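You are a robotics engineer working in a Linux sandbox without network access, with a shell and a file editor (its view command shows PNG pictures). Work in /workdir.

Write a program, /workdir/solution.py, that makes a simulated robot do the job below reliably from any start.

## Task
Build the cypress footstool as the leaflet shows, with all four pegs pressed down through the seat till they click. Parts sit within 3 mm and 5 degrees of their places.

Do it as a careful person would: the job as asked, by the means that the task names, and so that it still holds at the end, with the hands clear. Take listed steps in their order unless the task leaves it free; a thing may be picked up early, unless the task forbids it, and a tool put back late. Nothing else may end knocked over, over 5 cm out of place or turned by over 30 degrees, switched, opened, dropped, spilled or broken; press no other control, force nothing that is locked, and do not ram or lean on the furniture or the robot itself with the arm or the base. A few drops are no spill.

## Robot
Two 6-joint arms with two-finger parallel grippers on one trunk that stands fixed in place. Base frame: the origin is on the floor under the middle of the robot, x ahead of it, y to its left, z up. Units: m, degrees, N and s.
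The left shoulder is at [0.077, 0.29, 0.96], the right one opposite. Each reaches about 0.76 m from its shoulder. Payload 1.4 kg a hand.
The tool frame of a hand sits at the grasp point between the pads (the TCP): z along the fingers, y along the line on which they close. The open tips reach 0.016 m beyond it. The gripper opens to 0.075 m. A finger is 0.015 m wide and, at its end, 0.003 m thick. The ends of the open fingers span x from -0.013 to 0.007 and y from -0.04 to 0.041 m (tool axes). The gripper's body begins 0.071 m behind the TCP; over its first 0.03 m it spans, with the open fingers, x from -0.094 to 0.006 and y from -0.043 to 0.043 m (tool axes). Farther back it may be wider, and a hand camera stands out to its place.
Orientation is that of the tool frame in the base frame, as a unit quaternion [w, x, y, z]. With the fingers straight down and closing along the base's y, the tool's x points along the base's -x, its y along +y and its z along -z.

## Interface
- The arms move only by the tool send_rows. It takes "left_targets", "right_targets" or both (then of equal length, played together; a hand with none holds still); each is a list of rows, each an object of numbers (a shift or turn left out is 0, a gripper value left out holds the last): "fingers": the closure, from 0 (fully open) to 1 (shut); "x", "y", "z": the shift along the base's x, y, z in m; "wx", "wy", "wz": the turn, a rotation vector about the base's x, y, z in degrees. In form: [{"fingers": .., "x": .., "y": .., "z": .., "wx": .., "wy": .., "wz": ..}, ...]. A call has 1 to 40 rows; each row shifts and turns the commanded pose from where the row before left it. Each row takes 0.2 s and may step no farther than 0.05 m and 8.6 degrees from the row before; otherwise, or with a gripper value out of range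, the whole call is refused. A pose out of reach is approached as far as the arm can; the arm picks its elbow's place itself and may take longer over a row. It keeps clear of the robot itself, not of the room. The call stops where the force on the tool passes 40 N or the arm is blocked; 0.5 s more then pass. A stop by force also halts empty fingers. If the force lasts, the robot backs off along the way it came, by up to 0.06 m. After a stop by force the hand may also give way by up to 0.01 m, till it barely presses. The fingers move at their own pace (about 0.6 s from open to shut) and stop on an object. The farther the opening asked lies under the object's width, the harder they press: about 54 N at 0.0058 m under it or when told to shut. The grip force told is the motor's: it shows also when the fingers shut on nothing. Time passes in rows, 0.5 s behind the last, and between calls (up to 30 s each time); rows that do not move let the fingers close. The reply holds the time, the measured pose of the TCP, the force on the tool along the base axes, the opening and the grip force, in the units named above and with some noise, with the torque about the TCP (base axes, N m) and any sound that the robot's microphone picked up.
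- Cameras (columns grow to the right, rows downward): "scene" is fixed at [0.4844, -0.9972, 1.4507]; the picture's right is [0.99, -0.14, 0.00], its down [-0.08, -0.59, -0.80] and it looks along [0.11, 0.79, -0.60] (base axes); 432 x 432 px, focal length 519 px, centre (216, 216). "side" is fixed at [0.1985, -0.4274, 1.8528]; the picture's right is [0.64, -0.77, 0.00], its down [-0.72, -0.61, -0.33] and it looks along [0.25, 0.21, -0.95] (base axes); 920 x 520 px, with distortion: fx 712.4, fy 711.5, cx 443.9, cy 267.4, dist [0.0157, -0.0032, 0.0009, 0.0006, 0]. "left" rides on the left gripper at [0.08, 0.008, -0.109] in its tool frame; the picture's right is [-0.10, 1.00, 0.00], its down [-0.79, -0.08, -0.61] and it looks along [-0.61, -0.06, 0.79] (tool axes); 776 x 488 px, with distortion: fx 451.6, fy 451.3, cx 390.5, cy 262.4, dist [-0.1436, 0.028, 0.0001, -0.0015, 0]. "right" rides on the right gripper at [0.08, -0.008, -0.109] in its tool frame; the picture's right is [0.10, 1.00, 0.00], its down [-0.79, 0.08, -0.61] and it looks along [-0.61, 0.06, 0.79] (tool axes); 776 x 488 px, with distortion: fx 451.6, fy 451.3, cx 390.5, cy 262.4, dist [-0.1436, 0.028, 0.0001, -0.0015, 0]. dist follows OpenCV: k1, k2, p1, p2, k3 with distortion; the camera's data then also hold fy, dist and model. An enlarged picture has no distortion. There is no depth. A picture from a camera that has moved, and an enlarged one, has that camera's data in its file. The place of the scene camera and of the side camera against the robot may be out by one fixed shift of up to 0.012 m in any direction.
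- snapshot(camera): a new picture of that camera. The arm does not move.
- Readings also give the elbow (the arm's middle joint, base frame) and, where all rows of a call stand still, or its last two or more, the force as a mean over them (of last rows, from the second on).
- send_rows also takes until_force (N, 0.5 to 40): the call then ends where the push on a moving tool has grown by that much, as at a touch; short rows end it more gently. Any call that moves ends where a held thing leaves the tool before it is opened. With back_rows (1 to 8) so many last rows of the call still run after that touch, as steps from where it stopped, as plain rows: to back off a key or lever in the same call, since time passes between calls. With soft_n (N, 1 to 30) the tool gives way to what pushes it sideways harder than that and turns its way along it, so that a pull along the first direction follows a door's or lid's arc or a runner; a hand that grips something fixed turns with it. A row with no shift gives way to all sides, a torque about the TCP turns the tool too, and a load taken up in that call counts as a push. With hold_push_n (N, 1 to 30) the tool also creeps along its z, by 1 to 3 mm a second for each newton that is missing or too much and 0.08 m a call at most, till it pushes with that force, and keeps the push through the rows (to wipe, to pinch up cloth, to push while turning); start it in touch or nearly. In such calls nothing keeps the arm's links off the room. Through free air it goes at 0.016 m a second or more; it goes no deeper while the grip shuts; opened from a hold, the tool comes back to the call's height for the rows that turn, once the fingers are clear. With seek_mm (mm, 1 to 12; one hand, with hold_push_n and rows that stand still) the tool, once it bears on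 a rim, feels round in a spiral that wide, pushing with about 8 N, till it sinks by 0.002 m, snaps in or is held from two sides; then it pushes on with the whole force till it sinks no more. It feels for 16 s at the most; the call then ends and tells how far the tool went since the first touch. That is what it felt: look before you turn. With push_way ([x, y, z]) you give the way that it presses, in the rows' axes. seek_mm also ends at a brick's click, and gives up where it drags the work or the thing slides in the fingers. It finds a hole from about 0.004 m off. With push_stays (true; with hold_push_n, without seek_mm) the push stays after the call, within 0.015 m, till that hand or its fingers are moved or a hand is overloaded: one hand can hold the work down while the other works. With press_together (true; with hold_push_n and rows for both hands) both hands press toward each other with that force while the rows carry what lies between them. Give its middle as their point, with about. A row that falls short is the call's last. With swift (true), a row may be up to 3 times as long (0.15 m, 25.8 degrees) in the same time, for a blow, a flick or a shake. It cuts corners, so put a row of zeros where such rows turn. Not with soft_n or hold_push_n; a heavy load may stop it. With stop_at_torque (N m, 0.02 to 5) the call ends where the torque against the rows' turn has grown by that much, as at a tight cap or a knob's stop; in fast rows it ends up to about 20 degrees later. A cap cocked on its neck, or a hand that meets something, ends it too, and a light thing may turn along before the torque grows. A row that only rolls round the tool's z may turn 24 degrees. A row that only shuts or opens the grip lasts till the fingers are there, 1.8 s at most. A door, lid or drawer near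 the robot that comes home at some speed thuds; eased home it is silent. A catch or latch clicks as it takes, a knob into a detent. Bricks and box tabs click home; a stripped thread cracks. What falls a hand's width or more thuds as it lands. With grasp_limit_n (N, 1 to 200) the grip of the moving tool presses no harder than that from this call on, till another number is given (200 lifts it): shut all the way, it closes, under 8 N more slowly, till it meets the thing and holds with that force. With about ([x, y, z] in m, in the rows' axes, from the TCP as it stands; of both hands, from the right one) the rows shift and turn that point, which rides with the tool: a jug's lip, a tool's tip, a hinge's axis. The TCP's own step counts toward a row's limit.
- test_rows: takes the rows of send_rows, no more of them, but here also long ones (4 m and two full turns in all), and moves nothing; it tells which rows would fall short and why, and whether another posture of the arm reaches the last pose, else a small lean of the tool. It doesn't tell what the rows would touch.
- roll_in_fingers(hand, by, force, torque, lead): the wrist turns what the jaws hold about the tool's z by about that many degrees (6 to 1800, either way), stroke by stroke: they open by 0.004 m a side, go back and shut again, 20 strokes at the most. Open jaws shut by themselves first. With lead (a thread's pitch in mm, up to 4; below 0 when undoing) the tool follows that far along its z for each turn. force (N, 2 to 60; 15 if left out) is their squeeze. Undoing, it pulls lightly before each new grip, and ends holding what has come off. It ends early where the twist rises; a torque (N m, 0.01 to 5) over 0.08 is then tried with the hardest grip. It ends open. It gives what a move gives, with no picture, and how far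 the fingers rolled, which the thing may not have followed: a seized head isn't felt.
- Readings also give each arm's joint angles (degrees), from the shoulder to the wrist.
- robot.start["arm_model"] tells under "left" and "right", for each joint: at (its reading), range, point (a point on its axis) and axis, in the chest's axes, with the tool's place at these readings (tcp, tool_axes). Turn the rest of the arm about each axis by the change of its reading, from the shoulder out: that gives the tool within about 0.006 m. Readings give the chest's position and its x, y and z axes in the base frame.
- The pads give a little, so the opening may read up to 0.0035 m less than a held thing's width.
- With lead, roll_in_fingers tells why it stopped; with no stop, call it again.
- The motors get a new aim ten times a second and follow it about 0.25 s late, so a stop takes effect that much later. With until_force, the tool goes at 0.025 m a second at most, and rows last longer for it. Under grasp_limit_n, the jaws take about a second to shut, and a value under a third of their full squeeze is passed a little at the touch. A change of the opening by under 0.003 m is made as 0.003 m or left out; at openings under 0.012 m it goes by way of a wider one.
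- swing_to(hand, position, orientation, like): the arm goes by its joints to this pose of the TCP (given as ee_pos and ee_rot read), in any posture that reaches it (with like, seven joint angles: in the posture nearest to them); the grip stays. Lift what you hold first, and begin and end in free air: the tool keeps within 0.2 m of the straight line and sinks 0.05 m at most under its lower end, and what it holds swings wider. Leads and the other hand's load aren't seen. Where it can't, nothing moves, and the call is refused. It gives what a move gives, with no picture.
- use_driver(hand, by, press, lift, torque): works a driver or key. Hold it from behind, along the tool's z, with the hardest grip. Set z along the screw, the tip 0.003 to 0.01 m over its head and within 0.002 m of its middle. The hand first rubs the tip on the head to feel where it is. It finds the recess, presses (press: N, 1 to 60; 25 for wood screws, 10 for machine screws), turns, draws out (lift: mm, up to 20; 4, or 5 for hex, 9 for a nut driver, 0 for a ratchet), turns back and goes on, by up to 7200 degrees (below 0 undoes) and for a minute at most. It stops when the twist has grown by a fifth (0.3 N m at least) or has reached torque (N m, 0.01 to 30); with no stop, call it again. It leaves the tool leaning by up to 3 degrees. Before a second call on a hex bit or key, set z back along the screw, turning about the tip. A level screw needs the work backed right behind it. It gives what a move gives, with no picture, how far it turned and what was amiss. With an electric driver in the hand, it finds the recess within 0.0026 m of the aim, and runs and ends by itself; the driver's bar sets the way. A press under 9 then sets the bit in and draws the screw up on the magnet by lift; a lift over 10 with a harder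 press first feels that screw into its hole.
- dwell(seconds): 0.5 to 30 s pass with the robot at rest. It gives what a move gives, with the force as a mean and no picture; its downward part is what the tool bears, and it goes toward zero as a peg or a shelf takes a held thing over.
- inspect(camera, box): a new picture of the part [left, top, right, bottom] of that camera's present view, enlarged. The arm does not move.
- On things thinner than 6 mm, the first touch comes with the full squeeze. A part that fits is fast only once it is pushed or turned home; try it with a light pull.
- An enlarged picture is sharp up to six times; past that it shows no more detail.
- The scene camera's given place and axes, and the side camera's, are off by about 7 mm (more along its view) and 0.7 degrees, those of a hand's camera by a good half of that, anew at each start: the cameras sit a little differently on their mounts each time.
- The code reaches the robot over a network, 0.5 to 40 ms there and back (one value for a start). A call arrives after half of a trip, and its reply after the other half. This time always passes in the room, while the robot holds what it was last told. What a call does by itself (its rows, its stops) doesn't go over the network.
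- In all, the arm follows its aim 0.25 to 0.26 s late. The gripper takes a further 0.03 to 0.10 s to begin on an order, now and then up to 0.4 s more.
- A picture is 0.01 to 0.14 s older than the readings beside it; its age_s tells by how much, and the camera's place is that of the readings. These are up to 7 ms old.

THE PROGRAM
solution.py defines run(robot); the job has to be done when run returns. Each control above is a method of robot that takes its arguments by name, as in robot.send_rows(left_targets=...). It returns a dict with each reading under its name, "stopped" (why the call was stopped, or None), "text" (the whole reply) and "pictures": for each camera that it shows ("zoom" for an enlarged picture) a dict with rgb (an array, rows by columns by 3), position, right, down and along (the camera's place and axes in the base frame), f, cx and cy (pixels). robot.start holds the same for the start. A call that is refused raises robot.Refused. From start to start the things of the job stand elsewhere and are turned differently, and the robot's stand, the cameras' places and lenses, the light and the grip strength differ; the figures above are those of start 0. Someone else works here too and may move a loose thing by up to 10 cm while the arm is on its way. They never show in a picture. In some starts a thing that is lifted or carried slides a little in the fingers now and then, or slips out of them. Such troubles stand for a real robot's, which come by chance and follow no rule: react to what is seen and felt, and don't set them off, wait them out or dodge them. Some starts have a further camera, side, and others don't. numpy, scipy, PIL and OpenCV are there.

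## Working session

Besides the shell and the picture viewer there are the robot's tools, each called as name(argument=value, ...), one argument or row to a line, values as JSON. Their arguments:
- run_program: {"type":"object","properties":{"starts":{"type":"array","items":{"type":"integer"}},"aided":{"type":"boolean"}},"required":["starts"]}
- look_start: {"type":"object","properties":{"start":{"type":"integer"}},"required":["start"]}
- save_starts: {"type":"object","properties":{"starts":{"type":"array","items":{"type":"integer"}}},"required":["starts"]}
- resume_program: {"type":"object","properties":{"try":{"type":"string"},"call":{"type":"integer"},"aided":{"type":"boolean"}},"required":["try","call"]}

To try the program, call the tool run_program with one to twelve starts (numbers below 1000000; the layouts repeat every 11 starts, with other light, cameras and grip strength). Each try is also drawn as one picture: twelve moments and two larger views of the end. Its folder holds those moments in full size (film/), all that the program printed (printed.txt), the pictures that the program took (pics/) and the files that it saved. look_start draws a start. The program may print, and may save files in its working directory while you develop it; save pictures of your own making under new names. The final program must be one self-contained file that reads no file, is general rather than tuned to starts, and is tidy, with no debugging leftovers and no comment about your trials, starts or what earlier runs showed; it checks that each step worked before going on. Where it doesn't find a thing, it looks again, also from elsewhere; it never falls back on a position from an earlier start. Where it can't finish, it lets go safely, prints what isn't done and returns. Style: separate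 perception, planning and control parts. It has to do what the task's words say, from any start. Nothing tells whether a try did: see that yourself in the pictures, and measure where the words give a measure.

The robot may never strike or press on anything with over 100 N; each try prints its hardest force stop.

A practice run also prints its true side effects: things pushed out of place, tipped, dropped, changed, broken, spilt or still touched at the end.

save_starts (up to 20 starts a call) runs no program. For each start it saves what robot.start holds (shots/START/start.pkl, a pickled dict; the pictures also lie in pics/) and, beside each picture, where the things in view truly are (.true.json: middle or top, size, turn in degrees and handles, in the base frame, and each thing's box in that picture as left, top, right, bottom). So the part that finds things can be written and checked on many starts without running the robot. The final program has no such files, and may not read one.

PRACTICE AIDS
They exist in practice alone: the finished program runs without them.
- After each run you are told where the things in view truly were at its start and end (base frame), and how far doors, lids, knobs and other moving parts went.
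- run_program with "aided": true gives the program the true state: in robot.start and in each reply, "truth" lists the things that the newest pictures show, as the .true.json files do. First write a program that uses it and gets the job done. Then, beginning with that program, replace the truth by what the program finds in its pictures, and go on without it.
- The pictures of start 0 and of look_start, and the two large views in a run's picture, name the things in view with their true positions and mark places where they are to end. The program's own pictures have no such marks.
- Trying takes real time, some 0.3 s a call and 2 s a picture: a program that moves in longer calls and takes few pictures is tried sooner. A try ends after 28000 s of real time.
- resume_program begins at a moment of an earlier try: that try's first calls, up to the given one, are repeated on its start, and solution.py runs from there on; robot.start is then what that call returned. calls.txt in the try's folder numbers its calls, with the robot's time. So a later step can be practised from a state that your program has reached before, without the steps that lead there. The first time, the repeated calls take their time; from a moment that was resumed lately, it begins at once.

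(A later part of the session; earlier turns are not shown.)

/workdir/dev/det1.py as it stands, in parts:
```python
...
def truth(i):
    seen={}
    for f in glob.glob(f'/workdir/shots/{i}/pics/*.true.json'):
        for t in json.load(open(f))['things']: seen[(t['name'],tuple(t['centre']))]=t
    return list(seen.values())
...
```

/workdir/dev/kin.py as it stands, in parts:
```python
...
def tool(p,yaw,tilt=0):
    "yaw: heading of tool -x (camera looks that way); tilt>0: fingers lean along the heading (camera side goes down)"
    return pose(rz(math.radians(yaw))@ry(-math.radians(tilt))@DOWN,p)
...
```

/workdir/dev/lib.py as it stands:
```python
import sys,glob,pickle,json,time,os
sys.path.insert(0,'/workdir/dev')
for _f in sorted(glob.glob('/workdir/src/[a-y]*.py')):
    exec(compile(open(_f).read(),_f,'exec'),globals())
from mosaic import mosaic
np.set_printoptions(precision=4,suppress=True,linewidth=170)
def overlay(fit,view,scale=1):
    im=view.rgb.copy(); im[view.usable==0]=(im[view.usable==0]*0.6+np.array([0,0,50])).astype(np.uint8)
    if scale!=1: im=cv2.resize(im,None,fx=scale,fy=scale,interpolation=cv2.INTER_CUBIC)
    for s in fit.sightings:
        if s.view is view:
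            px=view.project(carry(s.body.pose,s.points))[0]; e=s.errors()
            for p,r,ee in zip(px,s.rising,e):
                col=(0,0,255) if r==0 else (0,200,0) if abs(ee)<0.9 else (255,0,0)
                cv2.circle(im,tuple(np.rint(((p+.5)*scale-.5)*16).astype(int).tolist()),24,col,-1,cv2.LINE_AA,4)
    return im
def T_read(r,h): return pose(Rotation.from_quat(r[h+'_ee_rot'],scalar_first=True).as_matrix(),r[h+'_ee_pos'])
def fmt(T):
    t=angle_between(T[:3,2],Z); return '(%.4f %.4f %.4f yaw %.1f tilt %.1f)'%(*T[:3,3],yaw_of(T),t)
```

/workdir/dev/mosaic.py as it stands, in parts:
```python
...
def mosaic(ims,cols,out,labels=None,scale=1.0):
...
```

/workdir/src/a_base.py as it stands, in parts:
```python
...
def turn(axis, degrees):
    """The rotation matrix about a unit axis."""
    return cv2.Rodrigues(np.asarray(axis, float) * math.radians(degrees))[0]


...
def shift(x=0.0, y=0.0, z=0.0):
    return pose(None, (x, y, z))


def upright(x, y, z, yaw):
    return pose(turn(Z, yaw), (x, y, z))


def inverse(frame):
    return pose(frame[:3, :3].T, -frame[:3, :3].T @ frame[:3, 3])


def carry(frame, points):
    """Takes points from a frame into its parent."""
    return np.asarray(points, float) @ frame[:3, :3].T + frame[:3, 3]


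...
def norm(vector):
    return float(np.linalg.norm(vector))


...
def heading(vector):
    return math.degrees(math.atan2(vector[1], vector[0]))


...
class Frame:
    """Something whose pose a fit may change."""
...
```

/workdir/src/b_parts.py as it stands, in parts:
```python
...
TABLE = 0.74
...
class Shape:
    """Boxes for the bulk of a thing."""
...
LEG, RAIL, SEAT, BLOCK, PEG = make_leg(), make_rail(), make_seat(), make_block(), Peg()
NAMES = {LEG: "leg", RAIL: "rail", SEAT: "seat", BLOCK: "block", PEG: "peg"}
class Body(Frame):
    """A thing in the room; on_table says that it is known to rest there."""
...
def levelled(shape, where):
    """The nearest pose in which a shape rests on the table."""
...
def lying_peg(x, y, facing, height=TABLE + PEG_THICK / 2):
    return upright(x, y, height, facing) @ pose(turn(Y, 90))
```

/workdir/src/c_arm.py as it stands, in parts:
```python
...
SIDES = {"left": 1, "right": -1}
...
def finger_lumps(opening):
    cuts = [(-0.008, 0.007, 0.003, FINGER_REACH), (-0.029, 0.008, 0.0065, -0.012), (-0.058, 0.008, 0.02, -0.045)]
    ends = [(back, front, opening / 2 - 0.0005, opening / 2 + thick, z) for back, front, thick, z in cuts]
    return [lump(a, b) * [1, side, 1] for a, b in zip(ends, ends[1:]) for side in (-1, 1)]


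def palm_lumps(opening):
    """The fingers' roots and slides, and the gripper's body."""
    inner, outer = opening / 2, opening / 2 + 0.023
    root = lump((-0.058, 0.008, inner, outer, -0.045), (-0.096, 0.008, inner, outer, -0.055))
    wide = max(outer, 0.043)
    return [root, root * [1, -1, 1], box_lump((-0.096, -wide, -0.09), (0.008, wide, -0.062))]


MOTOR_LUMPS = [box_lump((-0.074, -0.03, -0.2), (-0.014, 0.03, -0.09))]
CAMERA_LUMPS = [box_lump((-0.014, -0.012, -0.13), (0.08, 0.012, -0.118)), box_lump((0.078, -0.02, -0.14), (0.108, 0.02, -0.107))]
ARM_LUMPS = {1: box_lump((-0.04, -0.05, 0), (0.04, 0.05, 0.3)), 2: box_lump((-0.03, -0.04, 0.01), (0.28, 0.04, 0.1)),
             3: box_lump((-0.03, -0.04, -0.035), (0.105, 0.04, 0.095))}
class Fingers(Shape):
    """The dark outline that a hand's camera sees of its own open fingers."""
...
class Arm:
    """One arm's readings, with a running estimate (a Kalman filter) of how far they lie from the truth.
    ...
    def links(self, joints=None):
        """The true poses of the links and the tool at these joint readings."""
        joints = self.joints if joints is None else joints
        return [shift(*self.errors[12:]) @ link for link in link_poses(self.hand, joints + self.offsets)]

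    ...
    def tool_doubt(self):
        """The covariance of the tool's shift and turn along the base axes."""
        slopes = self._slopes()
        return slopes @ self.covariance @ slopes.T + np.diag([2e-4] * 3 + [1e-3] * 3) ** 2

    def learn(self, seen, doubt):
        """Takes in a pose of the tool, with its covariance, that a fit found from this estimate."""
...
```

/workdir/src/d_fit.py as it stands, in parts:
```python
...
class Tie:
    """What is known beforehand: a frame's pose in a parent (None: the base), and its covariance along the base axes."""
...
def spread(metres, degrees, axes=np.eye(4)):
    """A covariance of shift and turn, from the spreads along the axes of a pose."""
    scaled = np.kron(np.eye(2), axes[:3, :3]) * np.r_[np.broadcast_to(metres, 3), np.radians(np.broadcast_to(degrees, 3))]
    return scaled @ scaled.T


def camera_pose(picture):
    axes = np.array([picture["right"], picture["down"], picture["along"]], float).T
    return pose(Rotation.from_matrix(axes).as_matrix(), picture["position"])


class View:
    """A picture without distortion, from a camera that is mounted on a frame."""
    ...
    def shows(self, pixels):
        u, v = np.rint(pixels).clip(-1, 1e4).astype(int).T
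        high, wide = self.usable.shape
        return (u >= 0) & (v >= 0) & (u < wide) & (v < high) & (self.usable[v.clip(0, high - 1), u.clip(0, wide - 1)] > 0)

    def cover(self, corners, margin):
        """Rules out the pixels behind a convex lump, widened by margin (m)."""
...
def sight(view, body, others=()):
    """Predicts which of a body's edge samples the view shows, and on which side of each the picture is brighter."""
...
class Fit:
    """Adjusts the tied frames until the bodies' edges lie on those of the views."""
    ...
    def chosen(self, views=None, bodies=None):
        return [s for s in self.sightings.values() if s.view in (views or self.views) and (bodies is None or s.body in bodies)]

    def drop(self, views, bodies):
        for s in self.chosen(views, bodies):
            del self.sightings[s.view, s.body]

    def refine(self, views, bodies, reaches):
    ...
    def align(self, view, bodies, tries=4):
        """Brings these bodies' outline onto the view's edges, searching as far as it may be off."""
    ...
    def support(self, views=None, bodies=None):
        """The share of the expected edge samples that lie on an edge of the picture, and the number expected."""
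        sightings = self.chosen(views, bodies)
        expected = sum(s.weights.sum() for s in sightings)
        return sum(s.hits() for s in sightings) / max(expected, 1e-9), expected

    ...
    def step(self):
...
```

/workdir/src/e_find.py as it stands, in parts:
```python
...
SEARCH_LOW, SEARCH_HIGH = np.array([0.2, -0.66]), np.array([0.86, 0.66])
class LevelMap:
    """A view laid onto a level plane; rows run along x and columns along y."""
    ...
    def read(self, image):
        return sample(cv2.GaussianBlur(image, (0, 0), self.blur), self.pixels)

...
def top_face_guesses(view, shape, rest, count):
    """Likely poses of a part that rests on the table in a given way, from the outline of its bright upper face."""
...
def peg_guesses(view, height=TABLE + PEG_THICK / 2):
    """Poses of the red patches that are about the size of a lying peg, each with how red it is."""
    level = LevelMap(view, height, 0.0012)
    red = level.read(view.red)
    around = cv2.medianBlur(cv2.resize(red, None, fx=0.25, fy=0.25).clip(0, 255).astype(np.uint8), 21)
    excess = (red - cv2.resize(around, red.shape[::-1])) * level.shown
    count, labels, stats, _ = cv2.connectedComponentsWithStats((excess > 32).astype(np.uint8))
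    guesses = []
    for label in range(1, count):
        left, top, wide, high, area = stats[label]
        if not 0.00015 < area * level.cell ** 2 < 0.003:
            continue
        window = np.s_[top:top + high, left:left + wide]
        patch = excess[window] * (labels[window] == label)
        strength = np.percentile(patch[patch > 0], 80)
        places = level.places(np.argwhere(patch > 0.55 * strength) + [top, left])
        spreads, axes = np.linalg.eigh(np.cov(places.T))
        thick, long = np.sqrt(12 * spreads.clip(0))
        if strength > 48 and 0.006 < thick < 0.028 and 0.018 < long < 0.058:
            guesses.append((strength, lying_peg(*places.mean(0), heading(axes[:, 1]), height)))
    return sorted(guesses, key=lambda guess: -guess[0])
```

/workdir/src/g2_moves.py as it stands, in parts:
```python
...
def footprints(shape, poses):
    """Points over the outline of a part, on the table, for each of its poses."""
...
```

run_program(
  starts=[0,1,2,3,4,5,6,7,8,9,10,16],
)

```text
start 0: the program ran to its end; ended at 5 s after 7 calls; force stops 0; side effects: none; picture: runs/005_start0/film.png
truly, at the start (base frame, m): footstool leg middle [0.507, -0.158, 0.806], turned -99.0 degrees; footstool leg middle [0.439, -0.446, 0.806], turned -51.0 degrees; footstool rail middle [0.505, -0.261, 0.762], turned -29.0 degrees; footstool seat middle [0.512, 0.029, 0.751], turned 97.0 degrees; cherry peg middle [0.489, 0.239, 0.746], turned -110.0 degrees; cherry peg middle [0.348, -0.292, 0.746], turned 176.0 degrees; cherry peg middle [0.38, 0.189, 0.746], turned -16.0 degrees; cherry peg middle [0.313, -0.385, 0.746], turned -15.0 degrees
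truly, at the end (base frame, m): footstool leg middle [0.507, -0.158, 0.806], turned -99.0 degrees; footstool leg middle [0.439, -0.446, 0.806], turned -51.0 degrees; footstool rail middle [0.505, -0.261, 0.762], turned -29.0 degrees; footstool seat middle [0.512, 0.029, 0.751], turned 97.0 degrees; cherry peg middle [0.489, 0.239, 0.746], turned -110.0 degrees; cherry peg middle [0.348, -0.292, 0.746], turned 176.0 degrees; cherry peg middle [0.38, 0.189, 0.746], turned -16.0 degrees; cherry peg middle [0.313, -0.385, 0.746], turned -15.0 degrees
['scene', 'right', 'left', 'side'] [array([0.2299, 0.2995, 1.0005]), array([ 0.2495, -0.3807,  1.0009])]

start 1: the program ran to its end; ended at 5 s after 7 calls; force stops 0; side effects: none; picture: runs/005_start1/film.png
truly, at the start (base frame, m): footstool leg middle [0.555, 0.005, 0.806], turned -65.0 degrees; footstool leg middle [0.406, -0.234, 0.806], turned -65.0 degrees; footstool rail middle [0.429, -0.13, 0.762], turned -15.0 degrees; footstool seat middle [0.592, 0.203, 0.751], turned -142.0 degrees; cherry peg middle [0.315, 0.118, 0.746], turned -3.0 degrees; cherry peg middle [0.403, -0.021, 0.746], turned -53.0 degrees; cherry peg middle [0.343, -0.011, 0.746], turned 114.0 degrees; cherry peg middle [0.411, 0.032, 0.746], turned 50.0 degrees
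truly, at the end (base frame, m): footstool leg middle [0.555, 0.005, 0.806], turned -65.0 degrees; footstool leg middle [0.406, -0.234, 0.806], turned -65.0 degrees; footstool rail middle [0.429, -0.13, 0.762], turned -15.0 degrees; footstool seat middle [0.592, 0.203, 0.751], turned -142.0 degrees; cherry peg middle [0.315, 0.118, 0.746], turned -3.0 degrees; cherry peg middle [0.403, -0.021, 0.746], turned -53.0 degrees; cherry peg middle [0.343, -0.011, 0.746], turned 114.0 degrees; cherry peg middle [0.411, 0.032, 0.746], turned 50.0 degrees
['scene', 'right', 'left', 'side'] [array([0.2297, 0.3005, 1.    ]), array([ 0.2295, -0.3014,  0.9995])]

start 2: the program ran to its end; ended at 5 s after 7 calls; force stops 0; side effects: none; picture: runs/005_start2/film.png
truly, at the start (base frame, m): footstool leg middle [0.593, 0.04, 0.806], turned -109.0 degrees; footstool leg middle [0.504, -0.146, 0.806], turned -62.0 degrees; footstool rail middle [0.586, -0.267, 0.762], turned -155.0 degrees; footstool seat middle [0.556, 0.342, 0.751], turned -45.0 degrees; cherry peg middle [0.538, 0.145, 0.746], turned 24.0 degrees; cherry peg middle [0.394, -0.002, 0.746], turned -38.0 degrees; cherry peg middle [0.453, -0.008, 0.746], turned -53.0 degrees; cherry peg middle [0.396, -0.159, 0.746], turned -46.0 degrees
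truly, at the end (base frame, m): footstool leg middle [0.593, 0.04, 0.806], turned -109.0 degrees; footstool leg middle [0.504, -0.146, 0.806], turned -62.0 degrees; footstool rail middle [0.586, -0.267, 0.762], turned -155.0 degrees; footstool seat middle [0.556, 0.342, 0.751], turned -45.0 degrees; cherry peg middle [0.538, 0.145, 0.746], turned 24.0 degrees; cherry peg middle [0.394, -0.002, 0.746], turned -38.0 degrees; cherry peg middle [0.453, -0.008, 0.746], turned -53.0 degrees; cherry peg middle [0.396, -0.159, 0.746], turned -46.0 degrees
['scene', 'right', 'left', 'side'] [array([0.2498, 0.3798, 1.    ]), array([ 0.2309, -0.3   ,  1.001 ])]

start 3: the program ran to its end; ended at 5 s after 7 calls; force stops 0; side effects: none; picture: runs/005_start3/film.png
truly, at the start (base frame, m): footstool leg middle [0.561, -0.024, 0.806], turned -87.0 degrees; footstool leg middle [0.398, -0.339, 0.806], turned -77.0 degrees; footstool rail middle [0.583, -0.178, 0.762], turned -25.0 degrees; footstool seat middle [0.493, 0.227, 0.751], turned 109.0 degrees; cherry peg middle [0.464, 0.042, 0.746], turned -87.0 degrees; cherry peg middle [0.387, 0.012, 0.746], turned -161.0 degrees; cherry peg middle [0.36, -0.098, 0.746], turned -13.0 degrees; cherry peg middle [0.327, 0.204, 0.746], turned -13.0 degrees
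truly, at the end (base frame, m): footstool leg middle [0.561, -0.024, 0.806], turned -87.0 degrees; footstool leg middle [0.398, -0.339, 0.806], turned -77.0 degrees; footstool rail middle [0.583, -0.178, 0.762], turned -25.0 degrees; footstool seat middle [0.493, 0.227, 0.751], turned 109.0 degrees; cherry peg middle [0.464, 0.042, 0.746], turned -87.0 degrees; cherry peg middle [0.387, 0.012, 0.746], turned -161.0 degrees; cherry peg middle [0.36, -0.098, 0.746], turned -13.0 degrees; cherry peg middle [0.327, 0.204, 0.746], turned -13.0 degrees
['scene', 'right', 'left', 'side'] [array([0.2306, 0.2997, 1.0002]), array([ 0.2298, -0.2996,  1.0012])]

start 4: the program ran to its end; ended at 5 s after 7 calls; force stops 0; side effects: none; picture: runs/005_start4/film.png
truly, at the start (base frame, m): footstool leg middle [0.609, -0.03, 0.806], turned -61.0 degrees; footstool leg middle [0.461, -0.398, 0.806], turned -93.0 degrees; footstool rail middle [0.486, -0.144, 0.762], turned -160.0 degrees; footstool seat middle [0.693, 0.189, 0.751], turned -112.0 degrees; cherry peg middle [0.478, 0.221, 0.746], turned 13.0 degrees; cherry peg middle [0.524, 0.11, 0.746], turned 15.0 degrees; cherry peg middle [0.477, -0.048, 0.746], turned -76.0 degrees; cherry peg middle [0.655, -0.193, 0.746], turned 56.0 degrees
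truly, at the end (base frame, m): footstool leg middle [0.609, -0.03, 0.806], turned -61.0 degrees; footstool leg middle [0.461, -0.398, 0.806], turned -93.0 degrees; footstool rail middle [0.486, -0.144, 0.762], turned -160.0 degrees; footstool seat middle [0.693, 0.189, 0.751], turned -112.0 degrees; cherry peg middle [0.478, 0.221, 0.746], turned 13.0 degrees; cherry peg middle [0.524, 0.11, 0.746], turned 15.0 degrees; cherry peg middle [0.477, -0.048, 0.746], turned -76.0 degrees; cherry peg middle [0.655, -0.193, 0.746], turned 56.0 degrees
['scene', 'right', 'left', 'side'] [array([0.2305, 0.2999, 0.9999]), array([ 0.229 , -0.3   ,  1.0003])]

start 5: the program ran to its end; ended at 5 s after 7 calls; force stops 0; side effects: none; picture: runs/005_start5/film.png
truly, at the start (base frame, m): footstool leg middle [0.559, 0.034, 0.806], turned -87.0 degrees; footstool leg middle [0.402, -0.251, 0.806], turned -67.0 degrees; footstool rail middle [0.606, -0.114, 0.762], turned 143.0 degrees; footstool seat middle [0.564, 0.271, 0.751], turned 81.0 degrees; cherry peg middle [0.471, 0.086, 0.746], turned -57.0 degrees; cherry peg middle [0.357, 0.032, 0.746], turned 174.0 degrees; cherry peg middle [0.382, 0.084, 0.746], turned -62.0 degrees; cherry peg middle [0.413, 0.304, 0.746], turned 171.0 degrees
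truly, at the end (base frame, m): footstool leg middle [0.559, 0.034, 0.806], turned -87.0 degrees; footstool leg middle [0.402, -0.251, 0.806], turned -67.0 degrees; footstool rail middle [0.606, -0.114, 0.762], turned 143.0 degrees; footstool seat middle [0.564, 0.271, 0.751], turned 81.0 degrees; cherry peg middle [0.471, 0.086, 0.746], turned -57.0 degrees; cherry peg middle [0.357, 0.032, 0.746], turned 174.0 degrees; cherry peg middle [0.382, 0.084, 0.746], turned -62.0 degrees; cherry peg middle [0.413, 0.304, 0.746], turned 171.0 degrees
['scene', 'right', 'left', 'side'] [array([0.2315, 0.3008, 1.0011]), array([ 0.2288, -0.3002,  1.0013])]

start 6: the program ran to its end; ended at 6 s after 8 calls; force stops 0; side effects: none; picture: runs/005_start6/film.png
truly, at the start (base frame, m): footstool leg middle [0.576, 0.153, 0.806], turned -79.0 degrees; footstool leg middle [0.576, -0.06, 0.806], turned -80.0 degrees; footstool rail middle [0.491, -0.221, 0.762], turned -167.0 degrees; footstool seat middle [0.619, 0.396, 0.751], turned 137.0 degrees; cherry peg middle [0.437, 0.272, 0.746], turned 163.0 degrees; cherry peg middle [0.356, 0.081, 0.746], turned 122.0 degrees; cherry peg middle [0.435, 0.494, 0.746], turned 144.0 degrees; cherry peg middle [0.421, 0.375, 0.746], turned -106.0 degrees
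truly, at the end (base frame, m): footstool leg middle [0.576, 0.153, 0.806], turned -79.0 degrees; footstool leg middle [0.576, -0.06, 0.806], turned -80.0 degrees; footstool rail middle [0.491, -0.221, 0.762], turned -167.0 degrees; footstool seat middle [0.619, 0.396, 0.751], turned 137.0 degrees; cherry peg middle [0.437, 0.272, 0.746], turned 163.0 degrees; cherry peg middle [0.356, 0.081, 0.746], turned 122.0 degrees; cherry peg middle [0.435, 0.494, 0.746], turned 144.0 degrees; cherry peg middle [0.421, 0.375, 0.746], turned -106.0 degrees
['scene', 'right', 'left', 'side'] [array([0.2309, 0.2989, 1.0007]), array([ 0.2297, -0.3013,  0.9996])]

start 7: the program ran to its end; ended at 5 s after 7 calls; force stops 0; side effects: none; picture: runs/005_start7/film.png
truly, at the start (base frame, m): footstool leg middle [0.54, 0.049, 0.806], turned -119.0 degrees; footstool leg middle [0.469, -0.248, 0.806], turned -91.0 degrees; footstool rail middle [0.505, -0.387, 0.762], turned -17.0 degrees; footstool seat middle [0.613, 0.226, 0.751], turned -178.0 degrees; cherry peg middle [0.315, 0.247, 0.746], turned -144.0 degrees; cherry peg middle [0.386, 0.105, 0.746], turned -38.0 degrees; cherry peg middle [0.509, -0.079, 0.746], turned 160.0 degrees; cherry peg middle [0.393, -0.02, 0.746], turned 146.0 degrees
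truly, at the end (base frame, m): footstool leg middle [0.54, 0.049, 0.806], turned -119.0 degrees; footstool leg middle [0.469, -0.248, 0.806], turned -91.0 degrees; footstool rail middle [0.505, -0.387, 0.762], turned -17.0 degrees; footstool seat middle [0.613, 0.226, 0.751], turned -178.0 degrees; cherry peg middle [0.315, 0.247, 0.746], turned -144.0 degrees; cherry peg middle [0.386, 0.105, 0.746], turned -38.0 degrees; cherry peg middle [0.509, -0.079, 0.746], turned 160.0 degrees; cherry peg middle [0.393, -0.02, 0.746], turned 146.0 degrees
['scene', 'right', 'left', 'side'] [array([0.2297, 0.2998, 0.9991]), array([ 0.2491, -0.3803,  1.0004])]

start 8: the program ran to its end; ended at 6 s after 8 calls; force stops 0; side effects: none; picture: runs/005_start8/film.png
truly, at the start (base frame, m): footstool leg middle [0.522, 0.123, 0.806], turned -91.0 degrees; footstool leg middle [0.496, -0.175, 0.806], turned -105.0 degrees; footstool rail middle [0.574, 0.019, 0.762], turned -168.0 degrees; footstool seat middle [0.663, 0.288, 0.751], turned -157.0 degrees; cherry peg middle [0.476, 0.226, 0.746], turned -14.0 degrees; cherry peg middle [0.318, 0.235, 0.746], turned -35.0 degrees; cherry peg middle [0.401, 0.047, 0.746], turned -136.0 degrees; cherry peg middle [0.35, 0.159, 0.746], turned -145.0 degrees
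truly, at the end (base frame, m): footstool leg middle [0.522, 0.123, 0.806], turned -91.0 degrees; footstool leg middle [0.496, -0.175, 0.806], turned -105.0 degrees; footstool rail middle [0.574, 0.019, 0.762], turned -168.0 degrees; footstool seat middle [0.663, 0.288, 0.751], turned -157.0 degrees; cherry peg middle [0.476, 0.226, 0.746], turned -14.0 degrees; cherry peg middle [0.318, 0.235, 0.746], turned -35.0 degrees; cherry peg middle [0.401, 0.047, 0.746], turned -136.0 degrees; cherry peg middle [0.35, 0.159, 0.746], turned -145.0 degrees
['scene', 'right', 'left', 'side'] [array([0.2277, 0.2984, 0.9991]), array([ 0.2303, -0.2985,  1.0009])]

start 9: the program ran to its end; ended at 5 s after 7 calls; force stops 0; side effects: none; picture: runs/005_start9/film.png
truly, at the start (base frame, m): footstool leg middle [0.536, 0.069, 0.806], turned -85.0 degrees; footstool leg middle [0.39, -0.169, 0.806], turned -70.0 degrees; footstool rail middle [0.562, -0.226, 0.762], turned -68.0 degrees; footstool seat middle [0.662, 0.282, 0.751], turned -37.0 degrees; cherry peg middle [0.323, 0.106, 0.746], turned -146.0 degrees; cherry peg middle [0.425, 0.284, 0.746], turned -6.0 degrees; cherry peg middle [0.404, 0.034, 0.746], turned -62.0 degrees; cherry peg middle [0.392, -0.056, 0.746], turned -132.0 degrees
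truly, at the end (base frame, m): footstool leg middle [0.536, 0.069, 0.806], turned -85.0 degrees; footstool leg middle [0.39, -0.169, 0.806], turned -70.0 degrees; footstool rail middle [0.562, -0.226, 0.762], turned -68.0 degrees; footstool seat middle [0.662, 0.282, 0.751], turned -37.0 degrees; cherry peg middle [0.323, 0.106, 0.746], turned -146.0 degrees; cherry peg middle [0.425, 0.284, 0.746], turned -6.0 degrees; cherry peg middle [0.404, 0.034, 0.746], turned -62.0 degrees; cherry peg middle [0.392, -0.056, 0.746], turned -132.0 degrees
['scene', 'right', 'left', 'side'] [array([0.2296, 0.3006, 1.0011]), array([ 0.2303, -0.3009,  0.9995])]

start 10: the program ran to its end; ended at 5 s after 7 calls; force stops 0; side effects: none; picture: runs/005_start10/film.png
truly, at the start (base frame, m): footstool leg middle [0.521, 0.057, 0.806], turned -98.0 degrees; footstool leg middle [0.422, -0.211, 0.806], turned -88.0 degrees; footstool rail middle [0.588, -0.306, 0.762], turned 120.0 degrees; footstool seat middle [0.606, 0.213, 0.751], turned 170.0 degrees; cherry peg middle [0.388, 0.178, 0.746], turned 103.0 degrees; cherry peg middle [0.403, 0.287, 0.746], turned -136.0 degrees; cherry peg middle [0.312, 0.377, 0.746], turned 170.0 degrees; cherry peg middle [0.406, 0.007, 0.746], turned 15.0 degrees
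truly, at the end (base frame, m): footstool leg middle [0.521, 0.057, 0.806], turned -98.0 degrees; footstool leg middle [0.422, -0.211, 0.806], turned -88.0 degrees; footstool rail middle [0.588, -0.306, 0.762], turned 120.0 degrees; footstool seat middle [0.606, 0.213, 0.751], turned 170.0 degrees; cherry peg middle [0.388, 0.178, 0.746], turned 103.0 degrees; cherry peg middle [0.403, 0.287, 0.746], turned -136.0 degrees; cherry peg middle [0.312, 0.377, 0.746], turned 170.0 degrees; cherry peg middle [0.406, 0.007, 0.746], turned 15.0 degrees
['scene', 'right', 'left', 'side'] [array([0.2304, 0.3007, 1.0001]), array([ 0.229 , -0.301 ,  1.0005])]

start 16: the program ran to its end; ended at 7 s after 8 calls; force stops 0; side effects: none; picture: runs/005_start16/film.png
truly, at the start (base frame, m): footstool leg middle [0.559, 0.034, 0.806], turned -86.0 degrees; footstool leg middle [0.402, -0.251, 0.806], turned -67.0 degrees; footstool rail middle [0.606, -0.113, 0.762], turned 143.0 degrees; footstool seat middle [0.564, 0.271, 0.751], turned 81.0 degrees; cherry peg middle [0.471, 0.086, 0.746], turned -57.0 degrees; cherry peg middle [0.357, 0.032, 0.746], turned 174.0 degrees; cherry peg middle [0.382, 0.084, 0.746], turned -62.0 degrees; cherry peg middle [0.413, 0.304, 0.746], turned 171.0 degrees
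truly, at the end (base frame, m): footstool leg middle [0.559, 0.034, 0.806], turned -86.0 degrees; footstool leg middle [0.402, -0.251, 0.806], turned -67.0 degrees; footstool rail middle [0.606, -0.113, 0.762], turned 143.0 degrees; footstool seat middle [0.564, 0.271, 0.751], turned 81.0 degrees; cherry peg middle [0.471, 0.086, 0.746], turned -57.0 degrees; cherry peg middle [0.357, 0.032, 0.746], turned 174.0 degrees; cherry peg middle [0.382, 0.084, 0.746], turned -62.0 degrees; cherry peg middle [0.413, 0.304, 0.746], turned 171.0 degrees
['scene', 'right', 'left', 'side'] [array([0.2304, 0.3002, 0.9994]), array([ 0.2305, -0.3003,  0.9996])]
```

```bash
cd /workdir; ls -la --time-style=full-iso runs/*/survey.pkl | cut -c30-
```

```text
422 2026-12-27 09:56:50.539371398 +0000 runs/005_start0/survey.pkl
435 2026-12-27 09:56:15.743370199 +0000 runs/005_start1/survey.pkl
417 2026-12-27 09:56:48.811371339 +0000 runs/005_start10/survey.pkl
430 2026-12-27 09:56:50.415371394 +0000 runs/005_start16/survey.pkl
423 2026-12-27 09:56:15.987370207 +0000 runs/005_start2/survey.pkl
416 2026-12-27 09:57:22.939372515 +0000 runs/005_start3/survey.pkl
424 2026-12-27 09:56:15.135370178 +0000 runs/005_start4/survey.pkl
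420 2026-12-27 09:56:14.783370166 +0000 runs/005_start5/survey.pkl
408 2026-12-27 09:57:23.847372546 +0000 runs/005_start6/survey.pkl
424 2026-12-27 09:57:21.595372469 +0000 runs/005_start7/survey.pkl
420 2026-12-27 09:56:50.427371394 +0000 runs/005_start8/survey.pkl
424 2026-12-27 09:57:22.355372495 +0000 runs/005_start9/survey.pkl
```

```bash
cd /workdir && cat >> src/e_find.py <<'EOF'
@dataclass
class Table:
    """The part of the table top that is known to be there."""

    low: np.ndarray
    high: np.ndarray

    def holds(self, points, margin):
        return ((points[..., :2] > self.low + margin) & (points[..., :2] < self.high - margin)).all((-1, -2))


def find_table(views, bodies):
    """The table reaches as far as things stand on it, and toward the robot up to the first long step in colour."""
    corners = np.vstack([body.corners for body in bodies])[:, :2]
    low, high = corners.min(0), corners.max(0)
    steps = []
    for view in views:
        level = LevelMap(view, TABLE)
        first, last = np.rint((np.array([low[1], high[1]]) - SEARCH_LOW[1]) / level.cell).astype(int).clip(0)
        colours, shown = np.log(level.read(view.rgb.astype(np.float32)) + 15)[:, first:last], level.shown[:, first:last]
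        tints = np.dstack([colours.mean(2), 2 * (colours[..., 0] - colours[..., 2])])
        change = np.linalg.norm(tints[6:] - tints[:-6], axis=2)
        steps.append(np.where(shown[6:] & shown[:-6], change > 0.14, np.nan))
    steps = np.hstack(steps)
    seen = np.isfinite(steps).sum(1)
    is_edge = (np.nansum(steps, 1) > 0.55 * seen) | (seen < 60)
    places = level.places(np.arange(len(steps))[:, None] + 3)[:, 0]
    low[0] = min(low[0], max(places[is_edge & (places < low[0] + 0.004)], default=low[0]))
    return Table(low, high)


def find_leaflet(views, table):
    """A body that fills the room of the white card at the back of the table; None if no card shows."""
    votes = []
    for view in views:
        level = LevelMap(view, TABLE, 0.005)
        red, _, blue = cv2.split(level.read(view.rgb.astype(np.float32)))
        places = level.places(np.moveaxis(np.indices(red.shape), 0, -1))
        bare = level.shown & table.holds(places[:, :, None, None], 0)
        if bare.sum() > 1000:
            white = (blue > 1.9 * np.median(blue[bare])) & (blue / (red + 1) > 1.35 * np.median(blue[bare] / (red[bare] + 1)))
            white = cv2.morphologyEx((white & level.shown).astype(np.uint8), cv2.MORPH_CLOSE, np.ones((11, 11)))
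            votes.append(np.where(level.shown, 2.0 * white - 1, 0))
    card = (sum(votes) > 0) & (places[..., 0] > table.high[0] - 0.12) & (places[..., 1] < table.high[1])
    count, labels, stats, _ = cv2.connectedComponentsWithStats(cv2.morphologyEx(card.astype(np.uint8), cv2.MORPH_OPEN, np.ones((3, 9))))
    if count < 2 or stats[1:, cv2.CC_STAT_AREA].max() < 300:
        return None
    points = places[labels == 1 + stats[1:, cv2.CC_STAT_AREA].argmax()]
    yaw = max(range(-30, 31, 2), key=lambda yaw: ((along := points @ turn(Z, yaw)[:2, 0]) < along.min() + 0.02).sum())
    local = points @ turn(Z, yaw)[:2, :2]
    front = local[:, 0].min() - 0.004
    sides = local[local[:, 0] < front + 0.04, 1]
    boxes = [[(front + 0.035 * k, sides.min() - 0.01, 0), (front + 0.25, sides.max() + 0.01, 0.06 * (k + 1))] for k in range(4)]
    return Body(Shape(boxes), upright(0, 0, TABLE, yaw))
EOF
cat > src/f_world.py <<'EOF'
# ======================================================================================
# Perception, third part: keeping track of where everything is.
# ======================================================================================

KIT = {SEAT: 1, LEG: 2, BLOCK: 1, RAIL: 1, PEG: 4}
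FALLEN = {LEG: [pose(turn(Y, 90)), pose(turn(X, 90))], RAIL: [pose(turn(X, 90))], SEAT: [], BLOCK: []}
FRESH, RELEASED, SURVEYED, SETTLED = 0.008, 0.003, 0.0015, 0.0004  # how far off a body's place may be
SEEN = 0.55  # the support from which a body counts as seen


class Camera:
    """A camera that rides on an arm, or stands fixed if arm is None."""

    def __init__(self, name, picture, arm=None):
        self.name, self.arm = name, arm
        self.size = np.array(picture["rgb"].shape[1::-1])
        self.f, self.centre = picture["f"], np.array([picture["cx"], picture["cy"]])
        self.bulge = picture["dist"][:2] if picture.get("dist") is not None else (0, 0)
        if arm is None:
            self.frame, self.mount, self.doubt = Frame(camera_pose(picture)), np.eye(4), spread(0.008, 0.6)
        else:
            self.frame, self.mount = arm.tool, inverse(arm.reading) @ camera_pose(picture)

    @property
    def pose(self):
        return self.frame.pose @ self.mount

    def calibrate(self, pictures):
        """Finds where a hand's camera truly sits, from its view of the open fingers."""
        mount, fingers = Frame(self.mount), Body(Fingers(self.arm.opening), np.eye(4))
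        views = [View(picture, mount) for picture in pictures]
        fit = Fit(views, [Tie(mount, self.mount, spread(0.003, 0.3))])
        for view in views:
            fit.align(view, [fingers])
        if fit.support()[0] > SEEN:
            self.mount = mount.pose

    def box_around(self, points):
        """The part of the picture that holds these points; None if most of them lie outside it."""
        local = carry(inverse(self.pose), points)
        flat = local[:, :2] / np.maximum(local[:, 2:], 1e-3)
        square = np.minimum((flat ** 2).sum(1, keepdims=True), 2)
        pixels = flat * (1 + self.bulge[0] * square + self.bulge[1] * square ** 2) * self.f + self.centre
        if ((pixels > 0) & (pixels < self.size)).all(1).mean() < 0.5:
            return None
        low, high = pixels.min(0).clip(0), np.minimum(pixels.max(0), self.size)
        half = self.size / 2 * np.clip(((high - low + 12) / self.size).max(), 1 / 6, 1)
        middle = ((low + high) / 2).clip(half, self.size - half)
        return np.rint(np.r_[middle - half, middle + half]).astype(int).tolist()


class Eyes:
    """Takes pictures, and fits the bodies, the tools and the cameras to them."""

    def __init__(self, robot, arms):
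        self.robot, self.arms = robot, arms
        pictures = robot.start["pictures"]
        self.fixed = [Camera(name, pictures[name]) for name in ("side", "scene") if name in pictures]
        self.on_hand = {arm: Camera(arm.hand, pictures[arm.hand], arm) for arm in arms}
        self.bodies, self.doubts = [], {}
        self.table = self.leaflet = None

    def all(self, shape):
        return [body for body in self.bodies if body.shape is shape]

    def picture(self, camera):
        return self.robot.snapshot(camera=camera.name)["pictures"][camera.name]

    def view(self, camera, picture=None):
        view = View(picture or self.picture(camera), camera.frame, camera.mount)
        view.camera = camera
        for arm in self.arms:
            *links, tool = arm.links()
            lumps = finger_lumps(arm.opening) + palm_lumps(arm.opening)
            margin = 0.0015
            if arm is not camera.arm:
                margin += 2 * math.sqrt(np.trace(arm.tool_doubt()[:3, :3]) / 3)
                lumps += MOTOR_LUMPS + CAMERA_LUMPS
                for link, corners in ARM_LUMPS.items():
                    view.cover(carry(links[link], corners.reshape(-1, 3)), 0.014)
            for corners in lumps:
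                view.cover(carry(tool, corners.reshape(-1, 3)), min(margin, 0.012))
        return view

    def close_views(self, cameras, points):
        """Enlarged views of some points, from those of the cameras that have them in their picture."""
        boxes = [(camera, camera.box_around(points)) for camera in cameras]
        return [self.view(camera, self.robot.inspect(camera=camera.name, box=box)["pictures"]["zoom"]) for camera, box in boxes if box]

    def _body_tie(self, body):
        metres = self.doubts[body]
        for arm in self.arms:
            if arm.load is body:
                return Tie(body, arm.in_hand, spread((metres, 0.0003, metres), (0.7, 1000 * metres, 0.7), arm.tool.pose), arm.tool)
        degrees = metres * 50 / body.shape.radius
        if not body.on_table:
            return Tie(body, body.pose, spread(metres, degrees))
        tilt = 0.3 if body.shape is PEG else 0.05
        return Tie(body, levelled(body.shape, body.pose), spread((metres, metres, 0.0001), (tilt, tilt, degrees)))

    def track(self, views, focus=()):
        """Fits all that these views show; gives, for each such body, its support and the number of samples behind it."""
        loads = [arm.load for arm in self.arms if arm.load is not None]
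        arms = [arm for arm in self.arms if arm.load is not None or any(view.camera.arm is arm for view in views)]
        cameras = [camera for camera in self.fixed if any(view.camera is camera for view in views)]
        bodies = [body for body in self.bodies if body in loads or any(sight(view, body) for view in views)]
        before = {body: body.pose for body in bodies}
        ties = [Tie(arm.tool, arm.tool.pose, arm.tool_doubt()) for arm in arms] + [self._body_tie(body) for body in bodies]
        ties += [Tie(camera.frame, camera.frame.pose, camera.doubt + (not loads) * spread(0.0003, 0.02)) for camera in cameras]
        fit = Fit(views, ties, self.bodies)
        tallies = {body: np.zeros(2) for body in bodies}
        for view in views:
            for body, (share, expected) in self._align(fit, view, bodies, loads, focus).items():
                tallies[body] += (share * expected, expected)
        for arm in arms:
            if arm.load is not None:
                arm.in_hand = inverse(arm.tool.pose) @ arm.load.pose
            arm.learn(arm.tool.pose, fit.doubt(arm.tool))
        for camera in cameras:
            camera.doubt = fit.doubt(camera.frame)
        for body in set(bodies) - set(loads):
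            if fit.chosen(None, [body]):
                self.doubts[body] = np.clip(0.5 * self.doubts[body], SETTLED, SURVEYED)
            else:
                body.pose = before[body]
        return {body: (hits / expected, expected) for body, (hits, expected) in tallies.items() if expected > 0}

    @staticmethod
    def _align(fit, view, bodies, loads, focus):
        """Lays the bodies on one view, and keeps in the fit those that it bears out."""
        resting = [body for body in bodies if body not in loads]
        own_load = view.camera.arm is not None and view.camera.arm.load is not None
        supports = {}
        for group in (loads, resting) if own_load else (resting, loads):
            if not group:
                continue
            fit.align(view, group)
            for body in group:
                if body in focus and len(group) > 1 and fit.support([view], [body])[0] < 0.7:
                    fit.align(view, [body])
            supports.update({body: fit.support([view], [body]) for body in group})
            poor = [body for body in group if supports[body][0] < 0.45 and fit.chosen([view], [body])]
            if poor:
                fit.drop([view], poor)
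                fit.step()
                fit.step()
        return supports

    def take_stock(self, views):
        """Checks the known bodies against views of the whole table, and searches these for the others."""
        self._weed(views)
        for shapes, fallen in (([SEAT, LEG, BLOCK, RAIL], False), ([PEG], False), (list(KIT), False), ([LEG, RAIL], True)):
            count = len(self.bodies)
            for k, view in enumerate(views):
                wanted = [shape for shape in shapes if shape in self.missing()]
                if wanted and self.bodies and self.table is None and PEG not in shapes:
                    self.track([view])
                for shape in wanted:
                    self._search(shape, view, views[:k + 1] if self.table is None and PEG not in shapes else views, fallen)
            if len(self.bodies) > count:
                self._weed(views)
        if self.table is None and self.bodies:
            self.track(views)
            self.table = find_table(views, self.bodies)
            self.leaflet = find_leaflet(views, self.table)

    def missing(self):
        return [shape for shape, count in KIT.items() for _ in range(count - len(self.all(shape)))]

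    def _weed(self, views):
        """Forgets the bodies that are not where the views should show them."""
        for body, (share, expected) in (self.track(views, self.bodies) if self.bodies else {}).items():
            if share < 0.45 and expected > 8:
                self.bodies.remove(body)

    def _search(self, shape, view, witnesses, fallen):
        if shape is PEG:
            guesses = peg_guesses(view)
        else:
            rests = [shift(z=-TABLE) @ levelled(shape, rest) for rest in (FALLEN[shape] if fallen else [np.eye(4)])]
            guesses = [guess for rest in rests for guess in top_face_guesses(view, shape, rest, KIT[shape] + 2)]
        found = []
        for guess in guesses:
            body = Body(shape, guess)
            if not self._is_taken(body):
                slack = (0.004, 0.5) if len(witnesses) == 1 else (0.001, 0.2)
                doubt = spread((0.005, 0.005, slack[0]), (slack[1], slack[1], 0.3 / shape.radius))
                fit = Fit(witnesses, [Tie(body, guess, doubt)], self.bodies)
                share, expected = fit.refine([view], [body], (4, 3)).refine(witnesses, [body], (4, 2.5)).support()
                found.append(((share - 0.5) * math.sqrt(expected), body))
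        for score, body in sorted(found, key=lambda entry: -entry[0]):
            if score > (0.4 if shape is PEG else 0.8) and shape in self.missing() and not self._is_taken(body):
                self.bodies.append(body)
                self.doubts[body] = FRESH

    def _is_taken(self, body):
        """Whether a body would stand partly inside one that is known."""
        inner = body.shape.middle + (body.shape.corners - body.shape.middle) * np.linspace(0, 0.7, 5)[:, None, None]
        points = carry(body.pose, inner.reshape(-1, 3))
        for other in self.bodies + [self.leaflet] * (self.leaflet is not None):
            local = carry(inverse(other.pose), points)
            if ((local > other.shape.low) & (local < other.shape.high)).all(1).any():
                return True
        return False
EOF
python - <<'EOF'
e=open('/workdir/src/e_find.py').read()
e=e.replace('''    return sorted(guesses, key=lambda guess: -guess[0])''','''    return guesses''').replace("guesses.append((strength, lying_peg(*places.mean(0), heading(axes[:, 1]), height)))","guesses.append(lying_peg(*places.mean(0), heading(axes[:, 1]), height))").replace("a lying peg, each with how red it is.","a lying peg.")
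open('/workdir/src/e_find.py','w').write(e)
EOF
cat > dev/surv1.py <<'EOF'
from det1 import *
class Fake:
    def __init__(s,D): s.start=D['start']; s.D=D
    def snapshot(s,camera): return {'pictures':{camera:s.D['pics'][camera]}}
def survey(i,side=True):
    D=pickle.load(open(f'/workdir/runs/005_start{i}/survey.pkl','rb'))
    if not side: del D['start']['pictures']['side']
    R=Fake(D); arms=[Arm(h,R.start) for h in SIDES]; E=Eyes(R,arms)
    for a in arms: a.read(D['read']); E.on_hand[a].calibrate([D['pics'][a.hand],R.start['pictures'][a.hand]])
    views=[E.view(c) for c in E.fixed+list(E.on_hand.values())]
    E.take_stock(views); return E,views
def top_picture(E,views):
    acc=None
    for v in views[::-1]:
        L=LevelMap(v,TABLE,0.003); im=L.read(v.rgb); im[~L.shown]=0
        acc=im if acc is None else np.where(L.shown[...,None],im,acc)
    im=np.ascontiguousarray(acc[::-1,::-1])
    def px(p): return (int((SEARCH_HIGH[1]-p[1])/0.003),int((SEARCH_HIGH[0]-p[0])/0.003))
    for b in E.bodies+[E.leaflet]*(E.leaflet is not None): cv2.polylines(im,[np.array([px(q) for q in footprints(b.shape,[b.pose])[0]])],True,(255,0,255),1)
    cv2.rectangle(im,px(E.table.low),px(E.table.high),(0,255,255),1); return im
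if __name__=='__main__':
  ims=[]; side=sys.argv[1]=='1'
  for i in (map(int,sys.argv[2:]) if len(sys.argv)>2 else [*range(11),16]):
    t0=time.time(); E,views=survey(i,side); dt=time.time()-t0; sup=E.track(views); out=[]; errs=[]
    for b in E.bodies:
        ts=[t for t in truth(i) if NAMES[b.shape] in t['name']]
        d=min([(b.middle-t['centre']) for t in ts],key=norm) if ts else np.zeros(3)
        if ts: errs.append(d)
        out.append('%s%s %.2f/%d'%(NAMES[b.shape][0],'' if norm(d)<0.03 else '!!',*sup.get(b,(0,0))))
    errs=np.array(errs)*1000
    print(i,'%.0fs'%dt,' '.join(out),'MISSING' if E.missing() else '',[NAMES[s] for s in E.missing()] or '','off',errs.mean(0).round(),errs.std(0).round(1),'edge %.3f'%E.table.low[0])
    ims.append(top_picture(E,views))
    pickle.dump(dict(bodies=[(NAMES[b.shape],b.pose) for b in E.bodies],table=(E.table.low,E.table.high),leaflet=E.leaflet and (E.leaflet.shape.boxes,E.leaflet.pose),errors=[a.errors for a in E.arms]),open(f'/workdir/dev/world{i}.pkl','wb')) if side else 0
  mosaic(ims,4,f'view/m{1 if side else 2}.png',range(len(ims)),1.0)
EOF
export OMP_NUM_THREADS=1; (python dev/surv1.py 0 > /tmp/o2.txt 2>&1 &) ; python dev/surv1.py 1; sleep 5; cat /tmp/o2.txt
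```

```text
Traceback (most recent call last):
  File "/workdir/dev/surv1.py", line 24, in <module>
    t0=time.time(); E,views=survey(i,side); dt=time.time()-t0; sup=E.track(views); out=[]; errs=[]
                            ~~~~~~^^^^^^^^
  File "/workdir/dev/surv1.py", line 11, in survey
    E.take_stock(views); return E,views
    ~~~~~~~~~~~~^^^^^^^
  File "/workdir/src/f_world.py", line 165, in take_stock
    self.leaflet = find_leaflet(views, self.table)
                   ~~~~~~~~~~~~^^^^^^^^^^^^^^^^^^^
  File "/workdir/src/e_find.py", line 112, in find_leaflet
    bare = level.shown & table.holds(places[:, :, None, None], 0)
           ~~~~~~~~~~~~^~~~~~~~~~~~~~~~~~~~~~~~~~~~~~~~~~~~~~~~~~
ValueError: operands could not be broadcast together with shapes (132,264) (132,264,1) Traceback (most recent call last):
  File "/workdir/dev/surv1.py", line 24, in <module>
    t0=time.time(); E,views=survey(i,side); dt=time.time()-t0; sup=E.track(views); out=[]; errs=[]
                            ~~~~~~^^^^^^^^
  File "/workdir/dev/surv1.py", line 11, in survey
    E.take_stock(views); return E,views
    ~~~~~~~~~~~~^^^^^^^
  File "/workdir/src/f_world.py", line 165, in take_stock
    self.leaflet = find_leaflet(views, self.table)
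                   ~~~~~~~~~~~~^^^^^^^^^^^^^^^^^^^
  File "/workdir/src/e_find.py", line 112, in find_leaflet
    bare = level.shown & table.holds(places[:, :, None, None], 0)
           ~~~~~~~~~~~~^~~~~~~~~~~~~~~~~~~~~~~~~~~~~~~~~~~~~~~~~~
ValueError: operands could not be broadcast together with shapes (132,264) (132,264,1) 
```

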